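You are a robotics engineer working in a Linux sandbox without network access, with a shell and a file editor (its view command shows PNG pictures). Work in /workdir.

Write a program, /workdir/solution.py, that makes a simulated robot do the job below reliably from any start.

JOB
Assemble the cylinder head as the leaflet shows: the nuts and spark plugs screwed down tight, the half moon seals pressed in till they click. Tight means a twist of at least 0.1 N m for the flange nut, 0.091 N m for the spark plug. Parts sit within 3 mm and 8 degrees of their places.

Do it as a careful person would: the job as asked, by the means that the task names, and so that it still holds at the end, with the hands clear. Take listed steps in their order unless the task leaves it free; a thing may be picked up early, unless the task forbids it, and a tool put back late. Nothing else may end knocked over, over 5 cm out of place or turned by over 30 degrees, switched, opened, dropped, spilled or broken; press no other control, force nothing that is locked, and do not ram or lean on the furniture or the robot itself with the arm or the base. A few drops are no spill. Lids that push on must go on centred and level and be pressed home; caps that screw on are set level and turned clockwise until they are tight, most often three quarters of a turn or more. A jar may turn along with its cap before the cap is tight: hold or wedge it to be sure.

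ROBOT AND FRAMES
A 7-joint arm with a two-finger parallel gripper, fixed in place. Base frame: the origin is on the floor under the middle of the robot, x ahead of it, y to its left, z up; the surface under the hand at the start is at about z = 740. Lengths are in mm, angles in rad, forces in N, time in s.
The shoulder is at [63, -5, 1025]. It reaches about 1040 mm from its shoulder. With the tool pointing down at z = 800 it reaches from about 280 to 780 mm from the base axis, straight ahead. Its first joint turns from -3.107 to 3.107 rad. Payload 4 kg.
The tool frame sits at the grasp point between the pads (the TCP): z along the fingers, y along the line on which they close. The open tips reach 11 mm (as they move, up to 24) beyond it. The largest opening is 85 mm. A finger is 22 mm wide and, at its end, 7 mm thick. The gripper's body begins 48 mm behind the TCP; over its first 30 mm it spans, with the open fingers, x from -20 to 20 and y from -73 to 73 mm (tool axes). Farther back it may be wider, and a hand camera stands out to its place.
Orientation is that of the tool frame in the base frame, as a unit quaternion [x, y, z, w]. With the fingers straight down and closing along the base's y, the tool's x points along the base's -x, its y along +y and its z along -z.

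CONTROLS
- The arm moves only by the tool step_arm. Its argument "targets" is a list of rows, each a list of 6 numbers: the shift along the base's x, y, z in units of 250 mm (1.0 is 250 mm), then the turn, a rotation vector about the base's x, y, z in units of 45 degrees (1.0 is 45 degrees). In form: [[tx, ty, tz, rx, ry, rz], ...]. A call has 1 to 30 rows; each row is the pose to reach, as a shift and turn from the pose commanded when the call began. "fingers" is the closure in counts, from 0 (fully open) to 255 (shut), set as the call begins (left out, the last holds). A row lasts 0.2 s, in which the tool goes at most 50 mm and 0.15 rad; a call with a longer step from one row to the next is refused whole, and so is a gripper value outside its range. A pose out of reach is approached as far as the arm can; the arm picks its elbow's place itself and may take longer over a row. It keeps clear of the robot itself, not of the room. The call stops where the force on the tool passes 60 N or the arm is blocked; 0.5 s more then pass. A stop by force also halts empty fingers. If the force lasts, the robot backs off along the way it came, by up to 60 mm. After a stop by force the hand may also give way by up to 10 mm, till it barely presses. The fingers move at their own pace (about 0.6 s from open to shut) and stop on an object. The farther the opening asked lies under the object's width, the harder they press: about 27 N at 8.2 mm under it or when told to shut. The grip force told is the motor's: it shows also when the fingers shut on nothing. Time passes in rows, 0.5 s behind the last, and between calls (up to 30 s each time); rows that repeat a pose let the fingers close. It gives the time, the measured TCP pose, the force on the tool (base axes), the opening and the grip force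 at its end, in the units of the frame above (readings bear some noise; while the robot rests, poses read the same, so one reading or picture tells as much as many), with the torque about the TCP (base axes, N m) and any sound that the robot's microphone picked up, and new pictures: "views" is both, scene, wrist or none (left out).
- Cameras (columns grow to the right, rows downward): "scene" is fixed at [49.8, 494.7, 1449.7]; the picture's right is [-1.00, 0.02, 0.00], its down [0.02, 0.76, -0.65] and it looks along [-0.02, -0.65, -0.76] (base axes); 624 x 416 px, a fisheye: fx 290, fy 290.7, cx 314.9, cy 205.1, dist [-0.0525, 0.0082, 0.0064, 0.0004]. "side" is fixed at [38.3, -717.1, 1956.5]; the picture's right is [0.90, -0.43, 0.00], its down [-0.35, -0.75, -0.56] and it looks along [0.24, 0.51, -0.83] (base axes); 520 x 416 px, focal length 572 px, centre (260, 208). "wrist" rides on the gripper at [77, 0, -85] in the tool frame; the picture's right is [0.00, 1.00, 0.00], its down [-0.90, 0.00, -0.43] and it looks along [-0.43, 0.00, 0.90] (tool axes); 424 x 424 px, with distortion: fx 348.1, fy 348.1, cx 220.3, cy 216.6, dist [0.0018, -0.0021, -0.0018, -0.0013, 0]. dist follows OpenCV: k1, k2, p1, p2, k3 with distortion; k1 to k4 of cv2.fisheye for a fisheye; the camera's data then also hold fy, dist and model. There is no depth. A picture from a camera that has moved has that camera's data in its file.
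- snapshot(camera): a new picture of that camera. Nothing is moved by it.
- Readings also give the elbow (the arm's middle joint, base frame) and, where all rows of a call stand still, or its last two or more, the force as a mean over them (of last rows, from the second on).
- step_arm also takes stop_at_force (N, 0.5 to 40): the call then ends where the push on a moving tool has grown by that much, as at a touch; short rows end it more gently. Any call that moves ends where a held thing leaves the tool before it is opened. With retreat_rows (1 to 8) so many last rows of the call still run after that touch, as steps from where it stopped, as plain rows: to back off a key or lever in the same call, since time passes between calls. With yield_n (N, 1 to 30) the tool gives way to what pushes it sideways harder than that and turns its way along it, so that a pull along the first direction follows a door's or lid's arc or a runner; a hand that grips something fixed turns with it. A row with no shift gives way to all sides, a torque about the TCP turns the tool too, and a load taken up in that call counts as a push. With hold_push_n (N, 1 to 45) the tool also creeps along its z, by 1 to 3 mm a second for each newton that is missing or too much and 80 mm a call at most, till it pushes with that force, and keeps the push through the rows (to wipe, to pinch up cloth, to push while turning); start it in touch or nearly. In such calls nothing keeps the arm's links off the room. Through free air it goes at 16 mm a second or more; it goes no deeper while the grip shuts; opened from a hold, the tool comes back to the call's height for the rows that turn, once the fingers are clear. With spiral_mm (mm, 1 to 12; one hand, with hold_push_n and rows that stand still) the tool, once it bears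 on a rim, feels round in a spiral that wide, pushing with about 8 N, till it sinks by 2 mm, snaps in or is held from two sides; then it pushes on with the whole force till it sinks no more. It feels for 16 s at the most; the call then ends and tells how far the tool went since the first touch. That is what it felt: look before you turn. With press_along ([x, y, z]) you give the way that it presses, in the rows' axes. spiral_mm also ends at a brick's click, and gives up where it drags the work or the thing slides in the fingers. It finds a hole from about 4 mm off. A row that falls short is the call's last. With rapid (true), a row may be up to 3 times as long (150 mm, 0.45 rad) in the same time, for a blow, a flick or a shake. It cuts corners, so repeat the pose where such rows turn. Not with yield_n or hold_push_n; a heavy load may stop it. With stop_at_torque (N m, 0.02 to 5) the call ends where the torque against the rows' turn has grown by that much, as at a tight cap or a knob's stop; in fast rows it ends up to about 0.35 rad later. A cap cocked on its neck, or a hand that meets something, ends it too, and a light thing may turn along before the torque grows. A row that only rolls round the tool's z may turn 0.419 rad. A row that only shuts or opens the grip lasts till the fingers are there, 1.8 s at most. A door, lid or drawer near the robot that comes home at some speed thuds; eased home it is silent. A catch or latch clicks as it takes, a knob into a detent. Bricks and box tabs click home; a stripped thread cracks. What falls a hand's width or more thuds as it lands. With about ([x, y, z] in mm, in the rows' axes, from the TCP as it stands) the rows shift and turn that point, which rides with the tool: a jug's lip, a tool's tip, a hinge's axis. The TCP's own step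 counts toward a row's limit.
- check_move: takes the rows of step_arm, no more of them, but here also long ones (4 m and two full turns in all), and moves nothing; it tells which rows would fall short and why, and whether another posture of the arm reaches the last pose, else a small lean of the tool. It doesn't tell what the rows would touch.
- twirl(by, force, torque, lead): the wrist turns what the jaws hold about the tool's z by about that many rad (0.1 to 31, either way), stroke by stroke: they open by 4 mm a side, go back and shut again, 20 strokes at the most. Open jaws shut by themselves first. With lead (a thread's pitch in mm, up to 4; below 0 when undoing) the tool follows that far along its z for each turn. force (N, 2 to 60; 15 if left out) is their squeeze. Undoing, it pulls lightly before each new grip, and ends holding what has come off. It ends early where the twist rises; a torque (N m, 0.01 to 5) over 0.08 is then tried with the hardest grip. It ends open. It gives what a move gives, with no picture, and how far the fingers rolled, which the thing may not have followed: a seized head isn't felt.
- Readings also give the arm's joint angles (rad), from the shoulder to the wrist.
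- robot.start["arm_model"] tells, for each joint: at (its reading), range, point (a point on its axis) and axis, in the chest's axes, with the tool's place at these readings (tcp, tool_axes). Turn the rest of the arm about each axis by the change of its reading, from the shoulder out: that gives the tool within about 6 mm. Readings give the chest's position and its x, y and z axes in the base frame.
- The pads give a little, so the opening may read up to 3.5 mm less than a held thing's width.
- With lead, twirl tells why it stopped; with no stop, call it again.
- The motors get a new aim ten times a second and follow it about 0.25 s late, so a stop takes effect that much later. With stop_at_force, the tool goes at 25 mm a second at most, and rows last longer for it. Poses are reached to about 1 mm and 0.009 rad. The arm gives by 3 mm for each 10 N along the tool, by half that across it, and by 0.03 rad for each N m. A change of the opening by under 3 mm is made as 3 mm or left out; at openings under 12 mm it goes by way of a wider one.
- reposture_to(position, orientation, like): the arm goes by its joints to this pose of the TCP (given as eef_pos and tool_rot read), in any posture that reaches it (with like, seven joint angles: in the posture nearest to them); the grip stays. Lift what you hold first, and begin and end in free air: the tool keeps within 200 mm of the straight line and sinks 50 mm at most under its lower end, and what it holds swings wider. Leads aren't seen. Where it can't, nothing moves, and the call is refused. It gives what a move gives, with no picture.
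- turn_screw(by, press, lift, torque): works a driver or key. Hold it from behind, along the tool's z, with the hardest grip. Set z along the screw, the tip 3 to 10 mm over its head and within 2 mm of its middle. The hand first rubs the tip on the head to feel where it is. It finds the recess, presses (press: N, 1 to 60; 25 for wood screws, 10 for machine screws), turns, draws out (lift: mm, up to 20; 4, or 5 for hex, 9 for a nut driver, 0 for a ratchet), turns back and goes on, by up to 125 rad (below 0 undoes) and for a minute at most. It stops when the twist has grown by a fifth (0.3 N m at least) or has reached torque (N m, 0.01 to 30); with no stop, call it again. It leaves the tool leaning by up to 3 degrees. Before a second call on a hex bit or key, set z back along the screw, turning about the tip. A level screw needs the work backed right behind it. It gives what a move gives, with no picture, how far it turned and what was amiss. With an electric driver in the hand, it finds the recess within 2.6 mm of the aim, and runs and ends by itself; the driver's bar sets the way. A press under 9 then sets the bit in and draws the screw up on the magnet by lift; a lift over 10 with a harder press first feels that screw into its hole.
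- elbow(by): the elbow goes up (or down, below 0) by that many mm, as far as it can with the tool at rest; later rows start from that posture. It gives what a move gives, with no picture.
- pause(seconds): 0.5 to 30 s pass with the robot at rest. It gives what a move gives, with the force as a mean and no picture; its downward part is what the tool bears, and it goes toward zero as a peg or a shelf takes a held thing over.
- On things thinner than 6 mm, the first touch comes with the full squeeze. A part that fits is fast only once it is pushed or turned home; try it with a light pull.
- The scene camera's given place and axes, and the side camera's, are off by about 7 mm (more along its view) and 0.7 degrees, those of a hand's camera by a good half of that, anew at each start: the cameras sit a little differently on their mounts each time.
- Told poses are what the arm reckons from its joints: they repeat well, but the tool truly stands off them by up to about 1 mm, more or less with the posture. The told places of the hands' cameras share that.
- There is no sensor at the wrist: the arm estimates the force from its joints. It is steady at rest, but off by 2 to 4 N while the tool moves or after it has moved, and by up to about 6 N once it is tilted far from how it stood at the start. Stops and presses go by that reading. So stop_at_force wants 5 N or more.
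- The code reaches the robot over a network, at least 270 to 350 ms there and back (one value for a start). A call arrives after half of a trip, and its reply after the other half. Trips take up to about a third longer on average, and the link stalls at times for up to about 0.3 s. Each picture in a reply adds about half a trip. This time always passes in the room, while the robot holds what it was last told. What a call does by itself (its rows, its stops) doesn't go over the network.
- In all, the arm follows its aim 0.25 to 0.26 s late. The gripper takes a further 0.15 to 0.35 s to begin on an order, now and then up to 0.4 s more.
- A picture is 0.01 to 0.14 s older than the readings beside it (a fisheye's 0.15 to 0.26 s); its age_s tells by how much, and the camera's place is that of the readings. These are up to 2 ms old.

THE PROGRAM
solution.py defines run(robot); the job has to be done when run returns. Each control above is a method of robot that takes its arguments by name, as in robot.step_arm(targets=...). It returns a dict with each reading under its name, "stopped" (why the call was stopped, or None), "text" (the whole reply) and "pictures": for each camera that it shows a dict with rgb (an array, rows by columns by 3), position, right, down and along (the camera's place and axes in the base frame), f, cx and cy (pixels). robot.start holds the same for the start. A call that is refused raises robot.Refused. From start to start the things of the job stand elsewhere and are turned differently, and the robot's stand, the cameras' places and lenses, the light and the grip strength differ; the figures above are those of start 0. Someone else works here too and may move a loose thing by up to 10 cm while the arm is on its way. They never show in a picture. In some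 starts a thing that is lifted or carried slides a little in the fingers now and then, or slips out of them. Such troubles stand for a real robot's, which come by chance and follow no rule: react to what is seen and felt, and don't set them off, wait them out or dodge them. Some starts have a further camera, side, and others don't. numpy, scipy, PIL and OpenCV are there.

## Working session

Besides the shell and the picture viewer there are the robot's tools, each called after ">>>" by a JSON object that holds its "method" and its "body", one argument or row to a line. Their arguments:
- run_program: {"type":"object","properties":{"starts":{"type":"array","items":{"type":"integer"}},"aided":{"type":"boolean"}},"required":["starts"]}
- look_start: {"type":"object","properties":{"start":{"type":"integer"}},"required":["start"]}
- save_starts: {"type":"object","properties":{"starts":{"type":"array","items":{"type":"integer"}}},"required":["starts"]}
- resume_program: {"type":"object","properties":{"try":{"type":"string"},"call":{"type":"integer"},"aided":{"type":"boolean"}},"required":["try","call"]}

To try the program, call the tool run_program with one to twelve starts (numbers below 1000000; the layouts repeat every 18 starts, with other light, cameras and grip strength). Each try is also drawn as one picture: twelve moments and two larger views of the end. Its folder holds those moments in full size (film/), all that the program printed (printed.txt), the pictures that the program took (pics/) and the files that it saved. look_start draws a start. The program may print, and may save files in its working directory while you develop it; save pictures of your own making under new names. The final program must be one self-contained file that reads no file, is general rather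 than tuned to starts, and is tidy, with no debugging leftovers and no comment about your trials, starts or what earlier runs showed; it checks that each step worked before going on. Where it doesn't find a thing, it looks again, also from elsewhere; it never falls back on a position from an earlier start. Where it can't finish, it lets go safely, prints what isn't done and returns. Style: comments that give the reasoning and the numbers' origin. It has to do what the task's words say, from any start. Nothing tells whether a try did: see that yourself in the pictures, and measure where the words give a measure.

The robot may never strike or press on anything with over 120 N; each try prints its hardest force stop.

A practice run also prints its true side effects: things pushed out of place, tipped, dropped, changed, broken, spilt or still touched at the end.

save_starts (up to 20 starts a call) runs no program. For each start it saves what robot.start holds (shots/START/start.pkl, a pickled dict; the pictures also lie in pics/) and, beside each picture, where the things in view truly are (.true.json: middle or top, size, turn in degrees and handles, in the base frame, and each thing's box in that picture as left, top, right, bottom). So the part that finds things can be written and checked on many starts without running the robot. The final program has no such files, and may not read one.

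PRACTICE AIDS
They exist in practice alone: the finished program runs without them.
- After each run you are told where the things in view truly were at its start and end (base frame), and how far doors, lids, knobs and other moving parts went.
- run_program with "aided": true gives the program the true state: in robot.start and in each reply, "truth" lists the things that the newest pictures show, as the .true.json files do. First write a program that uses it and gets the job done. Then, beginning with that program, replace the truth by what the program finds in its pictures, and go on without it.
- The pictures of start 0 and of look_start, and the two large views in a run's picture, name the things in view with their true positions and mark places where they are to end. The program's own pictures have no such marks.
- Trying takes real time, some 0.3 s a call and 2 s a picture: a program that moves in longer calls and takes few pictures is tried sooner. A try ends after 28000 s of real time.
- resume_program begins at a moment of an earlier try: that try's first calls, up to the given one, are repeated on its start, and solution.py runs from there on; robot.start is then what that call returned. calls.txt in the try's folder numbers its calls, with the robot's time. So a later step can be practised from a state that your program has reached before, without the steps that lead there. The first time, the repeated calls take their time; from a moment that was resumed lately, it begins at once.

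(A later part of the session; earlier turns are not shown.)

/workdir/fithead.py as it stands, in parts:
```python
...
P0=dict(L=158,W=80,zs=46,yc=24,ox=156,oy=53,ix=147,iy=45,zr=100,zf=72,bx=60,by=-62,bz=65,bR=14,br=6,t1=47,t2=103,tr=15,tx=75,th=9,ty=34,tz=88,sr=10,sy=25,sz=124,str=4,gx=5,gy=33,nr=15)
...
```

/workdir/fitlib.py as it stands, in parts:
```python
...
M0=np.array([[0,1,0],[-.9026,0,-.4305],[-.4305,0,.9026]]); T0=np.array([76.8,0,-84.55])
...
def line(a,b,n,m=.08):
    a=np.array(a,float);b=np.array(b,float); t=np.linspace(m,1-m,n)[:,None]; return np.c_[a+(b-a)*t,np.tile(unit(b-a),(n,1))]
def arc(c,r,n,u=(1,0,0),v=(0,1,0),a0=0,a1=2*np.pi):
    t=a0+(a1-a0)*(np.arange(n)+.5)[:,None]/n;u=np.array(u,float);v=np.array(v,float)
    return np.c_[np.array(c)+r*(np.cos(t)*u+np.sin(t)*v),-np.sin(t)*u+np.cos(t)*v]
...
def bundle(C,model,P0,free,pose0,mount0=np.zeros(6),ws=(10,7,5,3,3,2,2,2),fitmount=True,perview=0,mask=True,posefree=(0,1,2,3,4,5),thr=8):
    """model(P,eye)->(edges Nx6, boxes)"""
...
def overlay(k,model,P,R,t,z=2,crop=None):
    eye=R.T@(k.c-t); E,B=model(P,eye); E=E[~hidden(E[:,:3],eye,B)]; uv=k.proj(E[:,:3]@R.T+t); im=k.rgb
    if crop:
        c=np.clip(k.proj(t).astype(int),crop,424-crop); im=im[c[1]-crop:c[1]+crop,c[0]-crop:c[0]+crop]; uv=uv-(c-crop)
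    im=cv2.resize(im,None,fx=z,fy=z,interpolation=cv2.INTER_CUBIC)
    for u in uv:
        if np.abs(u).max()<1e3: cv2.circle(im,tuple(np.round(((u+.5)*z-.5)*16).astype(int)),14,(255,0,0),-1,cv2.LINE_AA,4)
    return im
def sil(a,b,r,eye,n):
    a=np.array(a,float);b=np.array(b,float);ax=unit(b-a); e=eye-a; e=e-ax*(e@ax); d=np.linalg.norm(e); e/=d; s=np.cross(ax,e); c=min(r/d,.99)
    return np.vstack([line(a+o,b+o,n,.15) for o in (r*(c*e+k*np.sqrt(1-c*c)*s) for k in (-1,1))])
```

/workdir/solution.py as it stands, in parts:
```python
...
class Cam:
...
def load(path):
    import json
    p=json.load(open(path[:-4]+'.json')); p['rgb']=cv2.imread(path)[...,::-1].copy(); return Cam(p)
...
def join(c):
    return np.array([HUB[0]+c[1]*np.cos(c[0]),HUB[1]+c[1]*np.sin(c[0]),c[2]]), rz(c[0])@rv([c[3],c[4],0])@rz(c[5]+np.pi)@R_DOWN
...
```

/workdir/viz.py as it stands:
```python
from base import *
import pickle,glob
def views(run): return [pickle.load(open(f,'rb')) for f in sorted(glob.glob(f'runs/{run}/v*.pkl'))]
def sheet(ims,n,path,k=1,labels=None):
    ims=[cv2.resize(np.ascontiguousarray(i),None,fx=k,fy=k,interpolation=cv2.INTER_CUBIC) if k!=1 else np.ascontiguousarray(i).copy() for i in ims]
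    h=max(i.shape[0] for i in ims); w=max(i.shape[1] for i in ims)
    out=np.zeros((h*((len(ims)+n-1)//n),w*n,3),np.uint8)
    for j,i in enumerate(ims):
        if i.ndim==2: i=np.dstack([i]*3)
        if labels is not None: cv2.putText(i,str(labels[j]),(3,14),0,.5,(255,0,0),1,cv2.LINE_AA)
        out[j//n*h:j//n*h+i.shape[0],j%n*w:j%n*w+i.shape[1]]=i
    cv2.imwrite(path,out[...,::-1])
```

View /workdir/tmp/a.png

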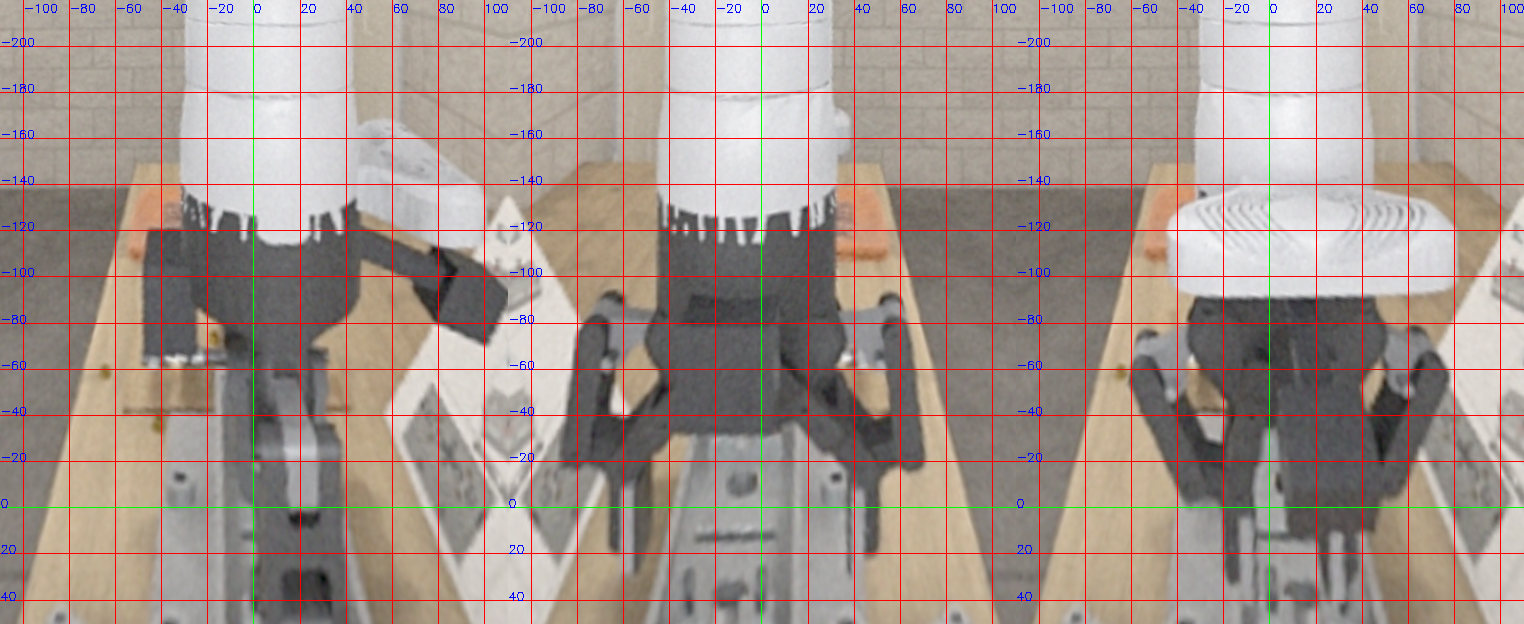

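View /workdir/tmp/b.png

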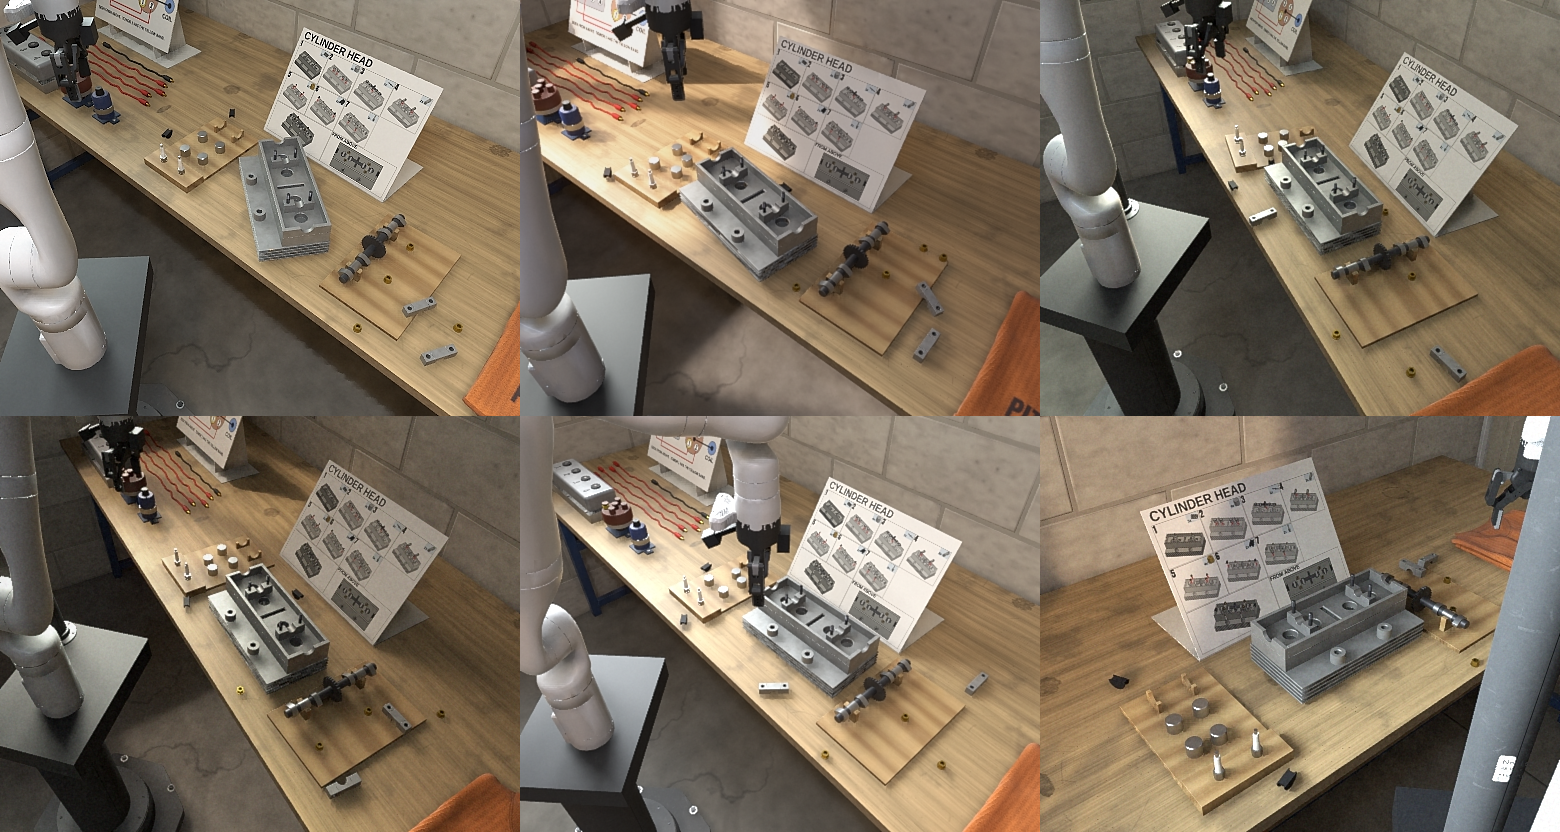

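```bash
mkdir -p /workdir/src; cd /workdir
python3 - <<'E'
from fitlib import *
for s in range(0,18,2):
    v=pickle.load(open(f'shots/{s}/start.pkl','rb')); p=v['pictures']['wrist']; c=Cam(p); R=Rot.from_quat(v['tool_rot']).as_matrix()
    print(s,R.T@(c.c-v['eef_pos']),1e3*Rot.from_matrix(c.R@R@M0.T).as_rotvec(),p['f'],p['cx'],p['cy'],p['dist']*1e3)
E
cat > src/a_geom.py <<'E'
import itertools

import cv2
import numpy as np
from scipy.spatial import ConvexHull
from scipy.spatial.transform import Rotation

# ---------------------------------------------------------------- geometry
# Lengths in mm, angles in rad. A pose is a 4 x 4 matrix in the base frame.

X, Y, Z = np.eye(3)
rad = np.radians
norm = np.linalg.norm
TABLE = 740.0                   # height of the bench, from the task


class Trouble(Exception):
    """A step did not work; the caller may look again and retry."""


def unit(v):
    v = np.asarray(v, float)
    return v / (norm(v, axis=-1, keepdims=True) + 1e-12)


def wrap(a):
    return (a + np.pi) % (2 * np.pi) - np.pi


def rot(v):
    return Rotation.from_rotvec(v).as_matrix()


def rotvec(R):
    return Rotation.from_matrix(R[:3, :3]).as_rotvec()


def angle(a, b):
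    return float(np.arccos(np.clip(unit(a) @ unit(b), -1, 1)))


def align(a, b):
    """The shortest turn that takes direction a to direction b."""
    return rot(unit(np.cross(a, b)) * angle(a, b))


def pose(p=(0, 0, 0), R=np.eye(3)):
    T = np.eye(4)
    T[:3, :3], T[:3, 3] = R, p
    return T


def turn(v):
    return pose(R=rot(v))


def inv(T):
    return pose(-T[:3, :3].T @ T[:3, 3], T[:3, :3].T)


def apply(T, P):
    return np.asarray(P, float) @ T[:3, :3].T + T[:3, 3]


def shifted(T, d):
    return pose(T[:3, 3] + d, T[:3, :3])


def nudged(T, x):
    """T shifted by x[:3] and turned by x[3:6], both in its own axes."""
    return T @ pose(x[:3], rot(x[3:6]))


def heading(yaw, pitch=0.0, roll=0.0):
    """Tool axes with the fingers down and the hand camera looking towards yaw.

    pitch leans the fingers that way too (it lifts the camera), roll leans them sideways."""
    return rot(Z * yaw) @ rot(-Y * pitch) @ rot(X * roll) @ np.diag([-1.0, 1, -1])


class Solid:
    """A convex body, as the hull of its corners."""

    def __init__(self, corners):
        self.corners = np.asarray(corners, float)
        planes = ConvexHull(self.corners).equations
        self.planes = planes[np.unique(planes.round(4), axis=0, return_index=True)[1]]

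    def gap(self, P):
        """Distance from each point to the body (a lower bound; below 0 inside)."""
        return (P @ self.planes[:, :3].T + self.planes[:, 3]).max(-1)

    def blocks(self, P, eye, skin=0.4):
        """Whether the body, less its skin, lies between each point and the eye."""
        at_point = P @ self.planes[:, :3].T + self.planes[:, 3] + skin
        at_eye = self.planes[:, :3] @ eye + self.planes[:, 3] + skin
        slope = at_eye - at_point
        cross = -at_point / np.where(abs(slope) < 1e-9, 1e-9, slope)
        enter = np.where(slope < 0, cross, 0).max(1)
        leave = np.where(slope >= 0, cross, 1).min(1)
        return np.maximum(enter, 0) < np.minimum(leave, 1)


def box(xs, ys, zs):
    return Solid(list(itertools.product(xs, ys, zs)))


def ring(centre, r, n, u=X, v=Y, start=0.0, end=2 * np.pi):
    t = np.linspace(start, end, n, endpoint=end - start < 6.28)[:, None]
    return np.asarray(centre, float) + r * (np.cos(t) * u + np.sin(t) * v)


def drum(a, b, r, n=16):
    """A cylinder from a to b."""
    R = align(Z, np.subtract(b, a))
    return Solid(np.vstack([ring(c, r, n, R[:, 0], R[:, 1]) for c in (a, b)]))
E
cat > src/d_arm.py <<'E'


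# ---------------------------------------------------------------- the arm

# Link lengths as robot.start["arm_model"] gives them.
UPPER_ARM, FOREARM, HAND = 420.8, 314.4, 309.5
SHOULDER = np.array([60.0, 0, 1025])
REACH = (262.0, 722.0)          # shoulder to wrist; the elbow's ends give 243 and 735
STROKE = 85.3                   # the jaws' largest opening


def posture(T):
    """Joint angles that put the tool at T with the elbow up; None if it is out of reach."""
    z = T[:3, 2]
    v = T[:3, 3] - HAND * z - SHOULDER
    d = norm(v)
    if not REACH[0] - 2 < d < REACH[1] + 2 or np.hypot(*v[:2]) < 150:
        return None
    azimuth = np.arctan2(v[1], v[0])
    out = np.array([np.cos(azimuth), np.sin(azimuth), 0])
    left = np.array([-out[1], out[0], 0])
    elbow = np.arccos((d * d - UPPER_ARM ** 2 - FOREARM ** 2) / (2 * UPPER_ARM * FOREARM))
    rise = np.arcsin(v[2] / d) + np.arccos((UPPER_ARM ** 2 + d * d - FOREARM ** 2) / (2 * UPPER_ARM * d))
    fore = out * np.cos(rise - elbow) + Z * np.sin(rise - elbow)
    hinge, bend = unit(np.cross(fore, z)), angle(fore, z)
    twist = np.arctan2(-np.cross(left, hinge) @ fore, left @ hinge)
    spin = np.arctan2(np.cross(hinge, T[:3, 1]) @ z, -hinge @ T[:3, 1])
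    return np.array([-azimuth, np.pi / 2 - rise, 0, elbow, twist, bend, spin]) * [-1, 1, 1, 1, 1, 1, 1]


def strain(T):
    """How awkward a tool pose is for the arm: 0 is easy, inf is not to be used."""
    q = posture(T)
    # The joints end at 3.05 (5th, 7th) and 2.04 (6th); the wrist is singular where the 6th is 0.
    if q is None or abs(q[4]) > 1.75 or not 0.22 < q[5] < 1.93 or abs(q[6]) > 2.75:
        return np.inf
    return (0.3 * q[4] ** 2 + 0.05 * q[6] ** 2 + 2 * max(0, abs(q[6]) - 2.2)
            + 3 * max(0, 0.45 - q[5]) + 3 * max(0, q[5] - 1.75))


def to_polar(T):
    """A tool pose as the wrist's azimuth and radius, the TCP's height, the lean and the spin."""
    wrist = T[:3, 3] - HAND * T[:3, 2] - SHOULDER
    azimuth = np.arctan2(wrist[1], wrist[0])
    R = rot(-Z * azimuth) @ T[:3, :3]
    lean = align(-Z, R[:, 2])
    x = lean.T @ R[:, 0]
    return np.array([azimuth, np.hypot(*wrist[:2]), T[2, 3], *rotvec(lean)[:2], np.arctan2(x[1], x[0])])


def from_polar(c):
    """The inverse of to_polar; the wrist is drawn in or out as far as the arm's reach asks."""
    R = rot(Z * c[0]) @ rot([c[3], c[4], 0]) @ heading(c[5] + np.pi)
    height = c[2] - HAND * R[2, 2] - SHOULDER[2]
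    r = np.clip(c[1], *np.sqrt(np.maximum(np.square(REACH) - height ** 2, 0)))
    return pose(SHOULDER + [r * np.cos(c[0]), r * np.sin(c[0]), height] + HAND * R[:, 2], R)


def line_path(A, B, step=45.0, twist=0.14):
    """Poses along the straight line from A to B, within the limits of a row (50 mm, 0.15 rad)."""
    d, w = B[:3, 3] - A[:3, 3], rotvec(B[:3, :3] @ A[:3, :3].T)
    n = max(1, int(np.ceil(max(norm(d) / step, norm(w) / twist))))
    return [pose(A[:3, 3] + d * k / n, rot(w * k / n) @ A[:3, :3]) for k in range(1, n + 1)]


def polar_path(a, b):
    """Poses round the robot from a to b (polar), so the way stays in reach and the last joint in range."""
    coarse = [from_polar(a + (b - a) * k / 12) for k in range(13)]
    need = max(max(norm(Q[:3, 3] - P[:3, 3]) / 44, norm(rotvec(Q[:3, :3] @ P[:3, :3].T)) / 0.135)
               for P, Q in zip(coarse, coarse[1:]))
    n = max(1, int(np.ceil(12 * need)))
    return [from_polar(a + (b - a) * k / n) for k in range(1, n + 1)]


def tip_reach(width):
    """How far the finger tips stand beyond the TCP: 11 mm when open, up to 24 on their 57.5 mm links."""
    return np.sqrt(57.5 ** 2 - (37 - (STROKE - width) / 2) ** 2) - 33


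def counts(width):
    return int(np.clip(round(np.interp(width, OPENINGS, COUNTS)), 0, 255))


OPENINGS, COUNTS = [0, 85.3], [255, 0]


class Arm:
    """The robot's controls in terms of poses. Moves start from the measured pose, so nothing drifts."""

    def __init__(self, robot):
        self.robot = robot
        self.note(robot.start)

    def note(self, reply):
        self.reply = reply
        self.T = pose(reply["eef_pos"], Rotation.from_quat(reply["tool_rot"]).as_matrix())
        self.width = reply["grip_width"]
        self.force = np.array(reply["ft_force"], float)
        self.joints = np.array(reply["joint angles"], float)
        return reply

    def rows(self, path):
        return [[float(x) for x in (*(P[:3, 3] - self.T[:3, 3]) / 250,
                                    *rotvec(P[:3, :3] @ self.T[:3, :3].T) / (np.pi / 4))] for P in path]

    def follow(self, path, rest=0, views=None, **options):
        """Runs through the poses, in as few calls as may be. False if the arm stopped or fell short."""
        path = list(path) + [path[-1]] * rest
        while path:
            path[:1] = line_path(self.T, path[0], 48, 0.147)
            part = list(itertools.takewhile(
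                lambda P: norm(rotvec(P[:3, :3] @ self.T[:3, :3].T)) < 2.9, path[:30]))
            path = path[len(part):]
            if views and not path:
                options["views"] = views
            self.note(self.robot.step_arm(targets=self.rows(part), **options))
            if self.reply["stopped"] or "out of reach" in self.reply["text"]:
                return False
        return True

    def move(self, T, step=45.0, **options):
        return self.follow(line_path(self.T, T, step), **options)

    def swing_path(self, T, over):
        a, b = to_polar(self.T), to_polar(T)
        a[5] = self.joints[6] + wrap(a[5] - self.joints[6])
        q = posture(T)
        if q is not None:
            b[5] = q[6] + wrap(b[5] - q[6])
        up, down = a.copy(), b.copy()
        up[2], down[2] = max(a[2], over), max(b[2], over)
        path = []
        for c, d in ((a, up), (up, down), (down, b)):
            if norm(c - d) > 1e-6:
                path += polar_path(c, d)
        return path or [T]
E
cat > build.py <<'E'
import sys,glob
parts=[open(f).read() for f in sorted(glob.glob('/workdir/src/[a-y]_*.py'))]
lib=''.join(parts)
open('/workdir/lib.py','w').write(lib)
main=open(sys.argv[1]).read() if len(sys.argv)>1 else open('/workdir/src/z_run.py').read()
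open('/workdir/solution.py','w').write(lib+main)
E
mkdir -p exp; cat > exp/common.py <<'E'
import pickle
from lib import *
N=[0]
def keep(a,tag):
    N[0]+=1; pickle.dump(dict(a.reply,tag=tag),open(f'v{N[0]:03d}.pkl','wb'))
CAM=np.array([76.8,0,-84.55]); AX=unit([-.4305,0,.9026])
def lookpose(target,dist,yaw,pitch,roll=0):
    R=heading(yaw,pitch,roll); return pose(np.asarray(target,float)-dist*R@AX-R@CAM,R)
def look(a,target,dist,yaw,pitch,over=0,tag='',**k):
    T=lookpose(target,dist,rad(yaw),rad(pitch))
    if strain(T)==np.inf: print('skip',tag,yaw,pitch,posture(T)); return
    ok=a.follow(a.swing_path(T,over),rest=1,views='wrist',**k); keep(a,tag)
    print(tag,ok,np.round(a.T[:3,3]-T[:3,3],1),a.joints,np.round(posture(T),2),a.reply['clock'])
E
cat > exp/e1.py <<'E'

import sys; sys.path[:0]=['/workdir','/workdir/exp']
from common import *
def run(robot):
    a=Arm(robot)
    for yaw in (180,250,110): look(a,[389,34,830],300,yaw,0,tag='head')
    look(a,[389,34,830],300,180,-25,tag='head')
    for name,p,views in (('seal0',[581,113,749],((60,-25),(39,10),(100,20),(309,10))),('seal90',[524,219,748],((200,-25),(270,10),(330,20),(100,10))),
        ('plug',[335,369,782],((230,-25),(180,25),(270,30),(120,30))),('tap',[475,357,761],((230,-25),(270,20))),
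        ('nut',[374,-426,745],((130,-25),(130,30),(200,30),(60,30))),('cap',[532,-311,758],((158,-25),(158,20),(68,20),(248,20)))):
        for i,(y,pt) in enumerate(views):
            look(a,p,165 if name!='seal0' else 215,y,pt,over=950 if i==0 else 880,tag=name)
    T=pose([450,-300,1000],heading(rad(150)))
    a.follow(a.swing_path(T,1000))
    for f in (30,60,90,120,150,170,190,205,220,235,255,200,100,0):
        a.follow([T],fingers=f,rest=2,views='wrist' if f in (150,190,220,255,0) else None); keep(a,'f%d'%f); print(f,a.width,a.reply['gripper_force'],a.reply['clock'],np.round(a.T[:3,3]-T[:3,3],1))
E
python3 build.py exp/e1.py
```

```text
0 [ 76.67  -0.35 -84.45] [ 2.09  1.85 -0.33] 348.1 220.3 216.6 [ 1.8 -2.1 -1.8 -1.3  0. ]
2 [ 76.7   -0.97 -84.3 ] [-1.88  0.09  0.2 ] 348.1 220.3 216.6 [ 1.8 -2.1 -1.8 -1.3  0. ]
4 [ 77.1  -0.6 -84.3] [ 0.76 -0.31 -0.28] 348.1 220.3 216.6 [ 1.8 -2.1 -1.8 -1.3  0. ]
6 [ 76.2    0.27 -84.5 ] [-0.58  0.66  2.19] 348.1 220.3 216.6 [ 1.8 -2.1 -1.8 -1.3  0. ]
8 [ 77.2   -0.71 -84.2 ] [ 0.67 -0.05 -0.62] 348.1 220.3 216.6 [ 1.8 -2.1 -1.8 -1.3  0. ]
10 [ 77.3   -0.61 -84.1 ] [ 0.22 -0.54 -0.26] 348.1 220.3 216.6 [ 1.8 -2.1 -1.8 -1.3  0. ]
12 [ 77.4  -0.3 -84.3] [ 0.89 -0.8  -0.18] 348.1 220.3 216.6 [ 1.8 -2.1 -1.8 -1.3  0. ]
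14 [ 77.6   0.7 -84.4] [-0.18  0.02 -0.1 ] 348.1 220.3 216.6 [ 1.8 -2.1 -1.8 -1.3  0. ]
16 [ 76.3   -0.35 -84.3 ] [ 1.3   1.56 -0.02] 348.1 220.3 216.6 [ 1.8 -2.1 -1.8 -1.3  0. ]
```

>>> {"method": "run_program", "body": {
  "starts": [0]
}}

```text
start 0: the program ran to its end; ended at 132 s after 40 calls; force stops 0; side effects: none; picture: runs/005_start0/film.png
truly, at the start (base frame, mm): cylinder head middle [389.0, 34.0, 803.0], turned 97.0 degrees; bucket tappet middle [406.0, 336.0, 761.0], turned -175.0 degrees; bucket tappet middle [404.0, 292.0, 761.0], turned -95.0 degrees; bucket tappet middle [475.0, 357.0, 761.0], turned -95.0 degrees; bucket tappet middle [451.0, 296.0, 761.0], turned 65.0 degrees; camshaft middle [450.0, -235.0, 781.0], turned 0.0 degrees; cam bearing cap middle [284.0, -329.0, 749.0], turned 0.0 degrees; cam bearing cap middle [532.0, -311.0, 758.0], turned -112.0 degrees; flange nut middle [456.0, -331.0, 754.0], turned -54.0 degrees; flange nut middle [577.0, -358.0, 754.0], turned -117.0 degrees; flange nut middle [374.0, -426.0, 745.0], turned -72.0 degrees; flange nut middle [541.0, -83.0, 745.0], turned 86.0 degrees; spark plug middle [335.0, 369.0, 782.0], turned -95.0 degrees; spark plug middle [329.0, 299.0, 782.0], turned -95.0 degrees; half moon seal middle [524.0, 219.0, 748.0], turned -94.0 degrees; half moon seal middle [581.0, 113.0, 749.0], turned 129.0 degrees
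truly, at the end (base frame, mm): cylinder head middle [389.0, 34.0, 803.0], turned 97.0 degrees; bucket tappet middle [406.0, 336.0, 761.0], turned -175.0 degrees; bucket tappet middle [404.0, 292.0, 761.0], turned -95.0 degrees; bucket tappet middle [475.0, 357.0, 761.0], turned -95.0 degrees; bucket tappet middle [451.0, 296.0, 761.0], turned 65.0 degrees; camshaft middle [450.0, -235.0, 781.0], turned 0.0 degrees; cam bearing cap middle [284.0, -329.0, 749.0], turned 0.0 degrees; cam bearing cap middle [532.0, -311.0, 758.0], turned -112.0 degrees; flange nut middle [456.0, -331.0, 754.0], turned -54.0 degrees; flange nut middle [577.0, -358.0, 754.0], turned -117.0 degrees; flange nut middle [374.0, -426.0, 745.0], turned -72.0 degrees; flange nut middle [541.0, -83.0, 745.0], turned 86.0 degrees; spark plug middle [335.0, 369.0, 782.0], turned -95.0 degrees; spark plug middle [329.0, 299.0, 782.0], turned -95.0 degrees; half moon seal middle [524.0, 219.0, 748.0], turned -94.0 degrees; half moon seal middle [581.0, 113.0, 749.0], turned 129.0 degrees
0.412  0.815 -0.222  1.463  0.365  1.011  0.782] [0.54 0.8  0.   1.48 0.18 0.97 0.92] 40.2
seal90 True [-0.5  0.5 -0.1] [ 0.457  0.71  -0.307  1.799  0.853  0.721  1.258] [0.66 0.68 0.   1.81 0.6  0.6  1.46] 43.7
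seal90 True [ 0.7 -0.7 -1. ] [ 0.506  0.737  0.297  1.641 -0.515  0.836 -1.321] [ 0.33  0.72  0.    1.63 -0.25  0.77 -1.55] 52.8
skip plug 230 -25 [ 0.96198155  0.42793404  0.          2.31253465  2.29953809  0.05055255
 -2.38116024]
plug True [ 0.2 -0.2  0.2] [ 0.667  0.833 -0.072  1.37  -0.248  1.281 -0.613] [ 0.71  0.83  0.    1.37 -0.29  1.29 -0.58] 57.5
plug True [-0.4  0.5  1. ] [ 0.991  0.974 -0.255  1.136  0.398  1.559  0.272] [1.11 0.96 0.   1.14 0.23 1.52 0.4 ] 62.1
plug True [-0.2 -0.4 -0.7] [ 0.496  0.623 -0.033  1.92  -0.777  0.764 -0.953] [ 0.52  0.62  0.    1.92 -0.79  0.78 -0.94] 67.7
skip tap 230 -25 [ 0.64225895  0.59619986  0.          2.04459118 -0.91523404  0.12205601
  1.12109723]
tap True [ 0.4 -0.6  0.1] [ 0.763  1.009 -0.218  1.031  0.401  1.417  0.534] [0.86 0.99 0.   1.04 0.23 1.38 0.64] 73.6
skip nut 130 -25 [-0.9636334   0.61046721  0.          2.12145943 -2.14910001  0.04586331
  2.23206797]
nut True [-0.8  0.8 -0. ] [-0.892  1.285  0.141  0.517 -0.096  1.868  0.096] [-0.92  1.29  0.    0.5   0.02  1.87  0.05] 80.0
nut True [ 0.9 -0.1 -0.3] [-0.611  0.988  0.07   1.208  0.396  1.264  0.822] [-0.64  0.99  0.    1.21  0.45  1.28  0.79] 84.0
nut True [ 0.2 -0.1 -0.1] [-1.08   1.038  0.283  1.117 -0.621  1.445 -0.597] [-1.21  1.03  0.    1.11 -0.41  1.36 -0.73] 89.8
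skip cap 158 -25 [-0.66192833  0.62806499  0.          1.9823957  -0.81797087  0.1595814
  1.06465206]
cap True [-0.2  0.3  0.2] [-0.511  1.145  0.129  0.709 -0.051  1.635  0.206] [-0.55  1.15  0.    0.7   0.06  1.64  0.16] 94.3
cap True [-0.1  0.1  0.1] [-0.651  0.929  0.274  1.22  -0.565  1.234 -0.866] [-0.78  0.92  0.    1.21 -0.35  1.17 -1.01] 98.7
cap True [-0.  -0.4  0.1] [-0.431  0.836 -0.112  1.414  0.525  0.979  1.216] [-0.36  0.83  0.    1.42  0.44  0.94  1.28] 106.3
30 75.1 0.0 112.5 [ 0.4 -0.4 -0.3]
60 65.3 0.1 113.9 [-0.6 -0.3  1.2]
90 55.1 0.0 115.3 [ 0.   0.7 -0.3]
120 45.2 0.1 116.7 [ 0.2 -0.4 -0.7]
150 35.4 0.1 118.1 [ 0.3 -0.1  0.7]
170 27.9 0.1 119.7 [-0.2  0.1  0.4]
190 22.1 0.1 121.1 [-0.2  0.1 -0.9]
205 17.3 0.0 122.7 [0.1 0.2 0.3]
220 11.9 0.1 124.1 [0.  0.1 0.3]
235 6.5 0.0 125.6 [-0.1  0.4 -0.9]
255 0.0 20.0 127.1 [-0.2 -0.1  0.4]
200 18.0 0.0 128.7 [ 0.6 -0.4  0.4]
100 52.0 0.2 130.1 [-0.1 -0.4 -0.5]
0 84.7 0.0 131.5 [-0.2  0.6  0.7]
```

```bash
cd /workdir; python3 - <<'E'
from viz import *
V=views('005_start0'); V=[v for v in V if v['pictures']]
print([(i,v['tag']) for i,v in enumerate(V)])
S=[i for i,v in enumerate(V) if v['tag'] in('seal0','seal90','tap','nut')]
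ims=[cv2.resize(V[i]['pictures']['wrist']['rgb'][167:267,170:270],None,fx=3,fy=3,interpolation=cv2.INTER_CUBIC) for i in S]
S2=[i for i,v in enumerate(V) if v['tag'] in('plug','cap')]
ims+=[cv2.resize(V[i]['pictures']['wrist']['rgb'][127:307,130:310],(300,300),interpolation=cv2.INTER_CUBIC) for i in S2]
S3=[i for i,v in enumerate(V) if v['tag'] in('f190','f220')]
ims+=[cv2.resize(V[i]['pictures']['wrist']['rgb'][224:424,120:320],(300,300),interpolation=cv2.INTER_CUBIC) for i in S3]
sheet(ims,6,'tmp/a.png',1,S+S2+S3)
E
```

```text
[(0, 'head'), (1, 'head'), (2, 'head'), (3, 'head'), (4, 'seal0'), (5, 'seal0'), (6, 'seal0'), (7, 'seal0'), (8, 'seal90'), (9, 'seal90'), (10, 'seal90'), (11, 'plug'), (12, 'plug'), (13, 'plug'), (14, 'tap'), (15, 'nut'), (16, 'nut'), (17, 'nut'), (18, 'cap'), (19, 'cap'), (20, 'cap'), (21, 'f150'), (22, 'f190'), (23, 'f220'), (24, 'f255'), (25, 'f0')]
```

View /workdir/tmp/a.png

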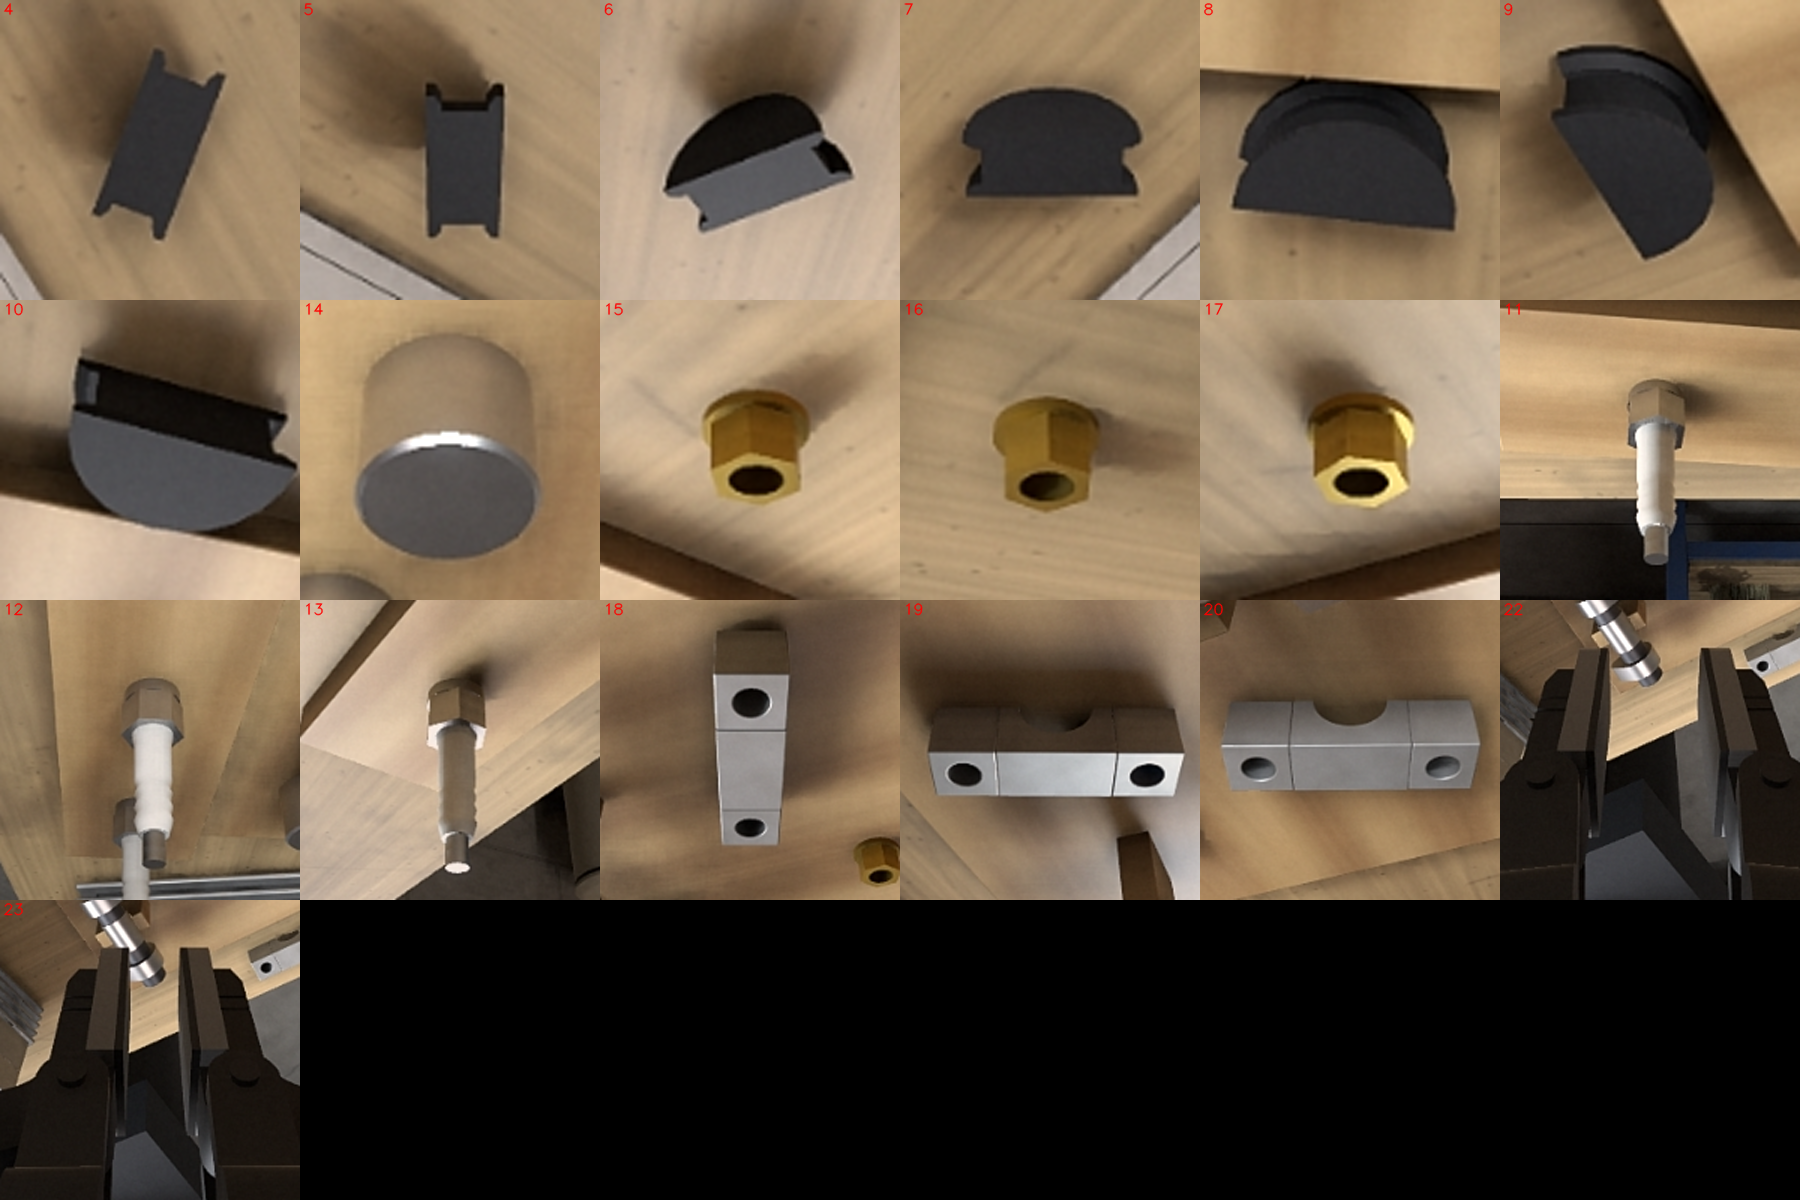

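```bash
cd /workdir; cat > fitparts.py <<'E'
from fithead import *
V=views('005_start0'); V=[v for v in V if v['pictures']]; C=[Cam(v['pictures']['wrist']) for v in V]
_,PH=pickle.load(open('tmp/head9b.pkl','rb'))
x,P,R,t,K=bundle(C[:4],head,PH,[],[389,34,740,0,0,np.radians(97)])
print(x[:3],np.degrees(x[3:6]),x[6:9],1e3*x[9:12]); mount=x[6:12]
out=[]
def go(model,P0,idx,pose,fix=(),crop=50,C=C,mount=mount,**k):
    x,P,R,t,K=bundle([C[i] for i in idx],model,P0,[a for a in P0 if a not in fix],pose,mount,fitmount=False,**k)
    print(model.__name__,x[:3],np.degrees(x[3:6]),{k:round(float(v),2) for k,v in P.items()})
    for kk in K[:3]: out.append(cv2.resize(overlay(kk,model,P,R,t,z=200/crop,crop=crop),(400,400)))
def near(c,r,n,eye,u=(1,0,0),v=(0,1,0),span=1.35):
    e=eye-np.array(c); a=np.arctan2(e@v,e@u); return arc(c,r,n,u,v,a-span,a+span)
def seal(P,eye):
    g=type('P',(),P);E=[]
    for s in(-1,1):
        E+=[line([s*g.h,-g.R,0],[s*g.h,g.R,0],12)]
        for k in(-1,1): E+=[line([s*g.hi,k*g.r,0],[s*g.hi,k*g.R,0],2,.3),line([s*g.hi,k*g.R,0],[s*g.h,k*g.R,0],1,.5)]
        E+=[line([-g.hi,s*g.r,0],[g.hi,s*g.r,0],4,.2)]
    s=np.sign(eye[0]); E+=[arc([s*g.h,0,0],g.R,24,(0,1,0),(0,0,-1),0,np.pi)]
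    return np.vstack(E),[([-g.h,-g.r,-8],[g.h,g.r,0])]
go(seal,dict(h=7.5,hi=4.5,R=17.5,r=14),(5,6,7,4),[581,113,757.5,0,0,np.radians(129)],ws=(6,5,4,3,2,2))
def nut(P,eye):
    g=type('P',(),P);E=[arc([0,0,g.H],g.r,20),near([0,0,0],g.R,10,eye),near([0,0,g.f],g.R,10,eye)]
    c=[np.array([np.cos(a),np.sin(a),0])*g.af/np.sqrt(3)+[0,0,g.H] for a in np.arange(7)*np.pi/3]
    E+=[line(c[i],c[i+1],4,.2) for i in range(6)]; return np.vstack(E),[]
for a0 in (-72,-42): go(nut,dict(H=11,r=4,R=8.5,f=2,af=13),(15,16,17),[374,-426,740,0,0,np.radians(a0)],crop=35,ws=(6,5,4,3,2,2),posefree=(0,1,2,5))
out[3:6]=[]
def cap(P,eye):
    g=type('P',(),P);E=[]
    for s in(-1,1):
        E+=[line([s*g.w,-g.L,0],[s*g.w,g.L,0],20),line([-g.w,s*g.L,0],[g.w,s*g.L,0],6),arc([0,s*g.y,0],g.r,16),arc([s*g.w,0,-g.H],g.n,10,(0,1,0),(0,0,1),0.2,np.pi-.2)]
        E+=[line([s*g.w,k*g.n,-g.H],[s*g.w,k*g.L,-g.H],6) for k in (-1,1)]
    return np.vstack(E),[([-g.w,-g.L,-g.H],[g.w,g.L,0])]
go(cap,dict(w=9,L=34,y=25,r=4.5,H=18,n=10.3),(18,19,20),[532,-311,767,0,0,np.radians(-112)],crop=90,ws=(6,5,4,3,2,2))
def plug(P,eye):
    g=type('P',(),P);E=[arc([0,0,0],g.rt,12),sil([0,0,0],[0,0,-g.zt],g.rt,eye,4),sil([0,0,-g.zt-3],[0,0,-g.zh],g.rc,eye,12),near([0,0,-g.zb],g.rb,8,eye),near([0,0,-g.zh],g.rc,6,eye),near([0,0,-g.zt],g.rt,4,eye)]
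    c=[np.array([np.cos(a),np.sin(a),0])*g.af/np.sqrt(3)-[0,0,g.zh] for a in np.arange(7)*np.pi/3+np.pi/6]
    E+=[line(c[i],c[i+1],4,.2) for i in range(6)]; return np.vstack(E),[([-4,-4,-60],[4,4,-8])]
go(plug,dict(rt=3,zt=7,zh=40,rc=5.2,zb=55,rb=8.5,af=16),(11,12,13),[335,369,817,0,0,np.radians(-95)],crop=110,ws=(6,5,4,3,2,2),posefree=(0,1,2,5))
V9=views('004_start9'); C9=[Cam(v['pictures']['wrist']) for v in V9]; m9=pickle.load(open('tmp/head9b.pkl','rb'))[0][6:12]
def cam(P,eye):
    g=type('P',(),P);E=[];X=np.array([1.,0,0]);u,v=(0,1,0),(0,0,1)
    for s in(-1,1):
        E+=[near(s*g.L*X,g.r,6,eye,u,v,1),sil(s*6*X,s*40*X,g.r,eye,8),sil(s*g.j0*X,s*g.j1*X,g.rj,eye,5),near(s*g.g*X,g.G,14,eye,u,v,1.3)]
        E+=[near(s*a*X,r,6,eye,u,v,.9) for a,r in((g.j0,g.rj),(g.j1,g.rj),(g.a0,g.rl),(g.a1,g.rl),(g.b0,g.rl),(g.b1,g.rl))]
    return np.vstack(E),[([-3,-20,-20],[3,20,20])]
go(cam,dict(L=120,r=9,j0=62,j1=88,rj=10,g=3.5,G=27,a0=41,a1=53,b0=97,b1=109,rl=13),(20,21,22,23),[450,-234,781,0,0,0],crop=211,C=C9,mount=m9,ws=(6,5,4,3,2,2),posefree=(0,1,2,5),fix=('rl',))
sheet(out,5,'tmp/a.png')
E
python3 fitparts.py
```

```text
med [0.23 0.2  0.31 0.3 ]
[388.28  33.52 739.61] [ 0.1   0.12 95.63] [-1.24 -0.28 -0.57] [ -1.1   -2.91 -16.39]
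med [0.7  0.18 1.08 0.13]
seal [580.14 113.25 758.06] [  0.49   0.38 128.15] {'h': 7.52, 'hi': 4.51, 'R': 17.0, 'r': 14.26}
med [0.26 0.43 1.1 ]
nut [ 374.1  -426.27  741.18] [ -0.    -0.   -42.78] {'H': 10.62, 'r': 4.2, 'R': 8.86, 'f': 0.01, 'af': 12.78}
med [0.23 0.45 1.13]
nut [ 374.05 -426.27  741.16] [ -0.    -0.   -42.43] {'H': 10.62, 'r': 4.18, 'R': 8.84, 'f': 0.01, 'af': 12.75}
med [0.52 0.38 0.18]
cap [ 532.74 -310.65  767.75] [  -0.     -1.   -113.49] {'w': 8.89, 'L': 33.68, 'y': 24.94, 'r': 4.5, 'H': 17.67, 'n': 10.36}
med [0.34 1.05 1.08]
plug [335.34 367.15 818.05] [ -0.    -0.   -97.96] {'rt': 3.02, 'zt': 7.55, 'zh': 40.5, 'rc': 5.26, 'zb': 55.74, 'rb': 7.49, 'af': 14.75}
med [0.21 0.33 0.48 0.29]
cam [ 450.33 -233.75  780.49] [0.   0.   0.17] {'L': 119.57, 'r': 8.82, 'j0': 62.76, 'j1': 87.14, 'rj': 9.97, 'g': 3.01, 'G': 28.53, 'a0': 40.7, 'a1': 53.21, 'b0': 96.79, 'b1': 109.1, 'rl': 13.0}
```

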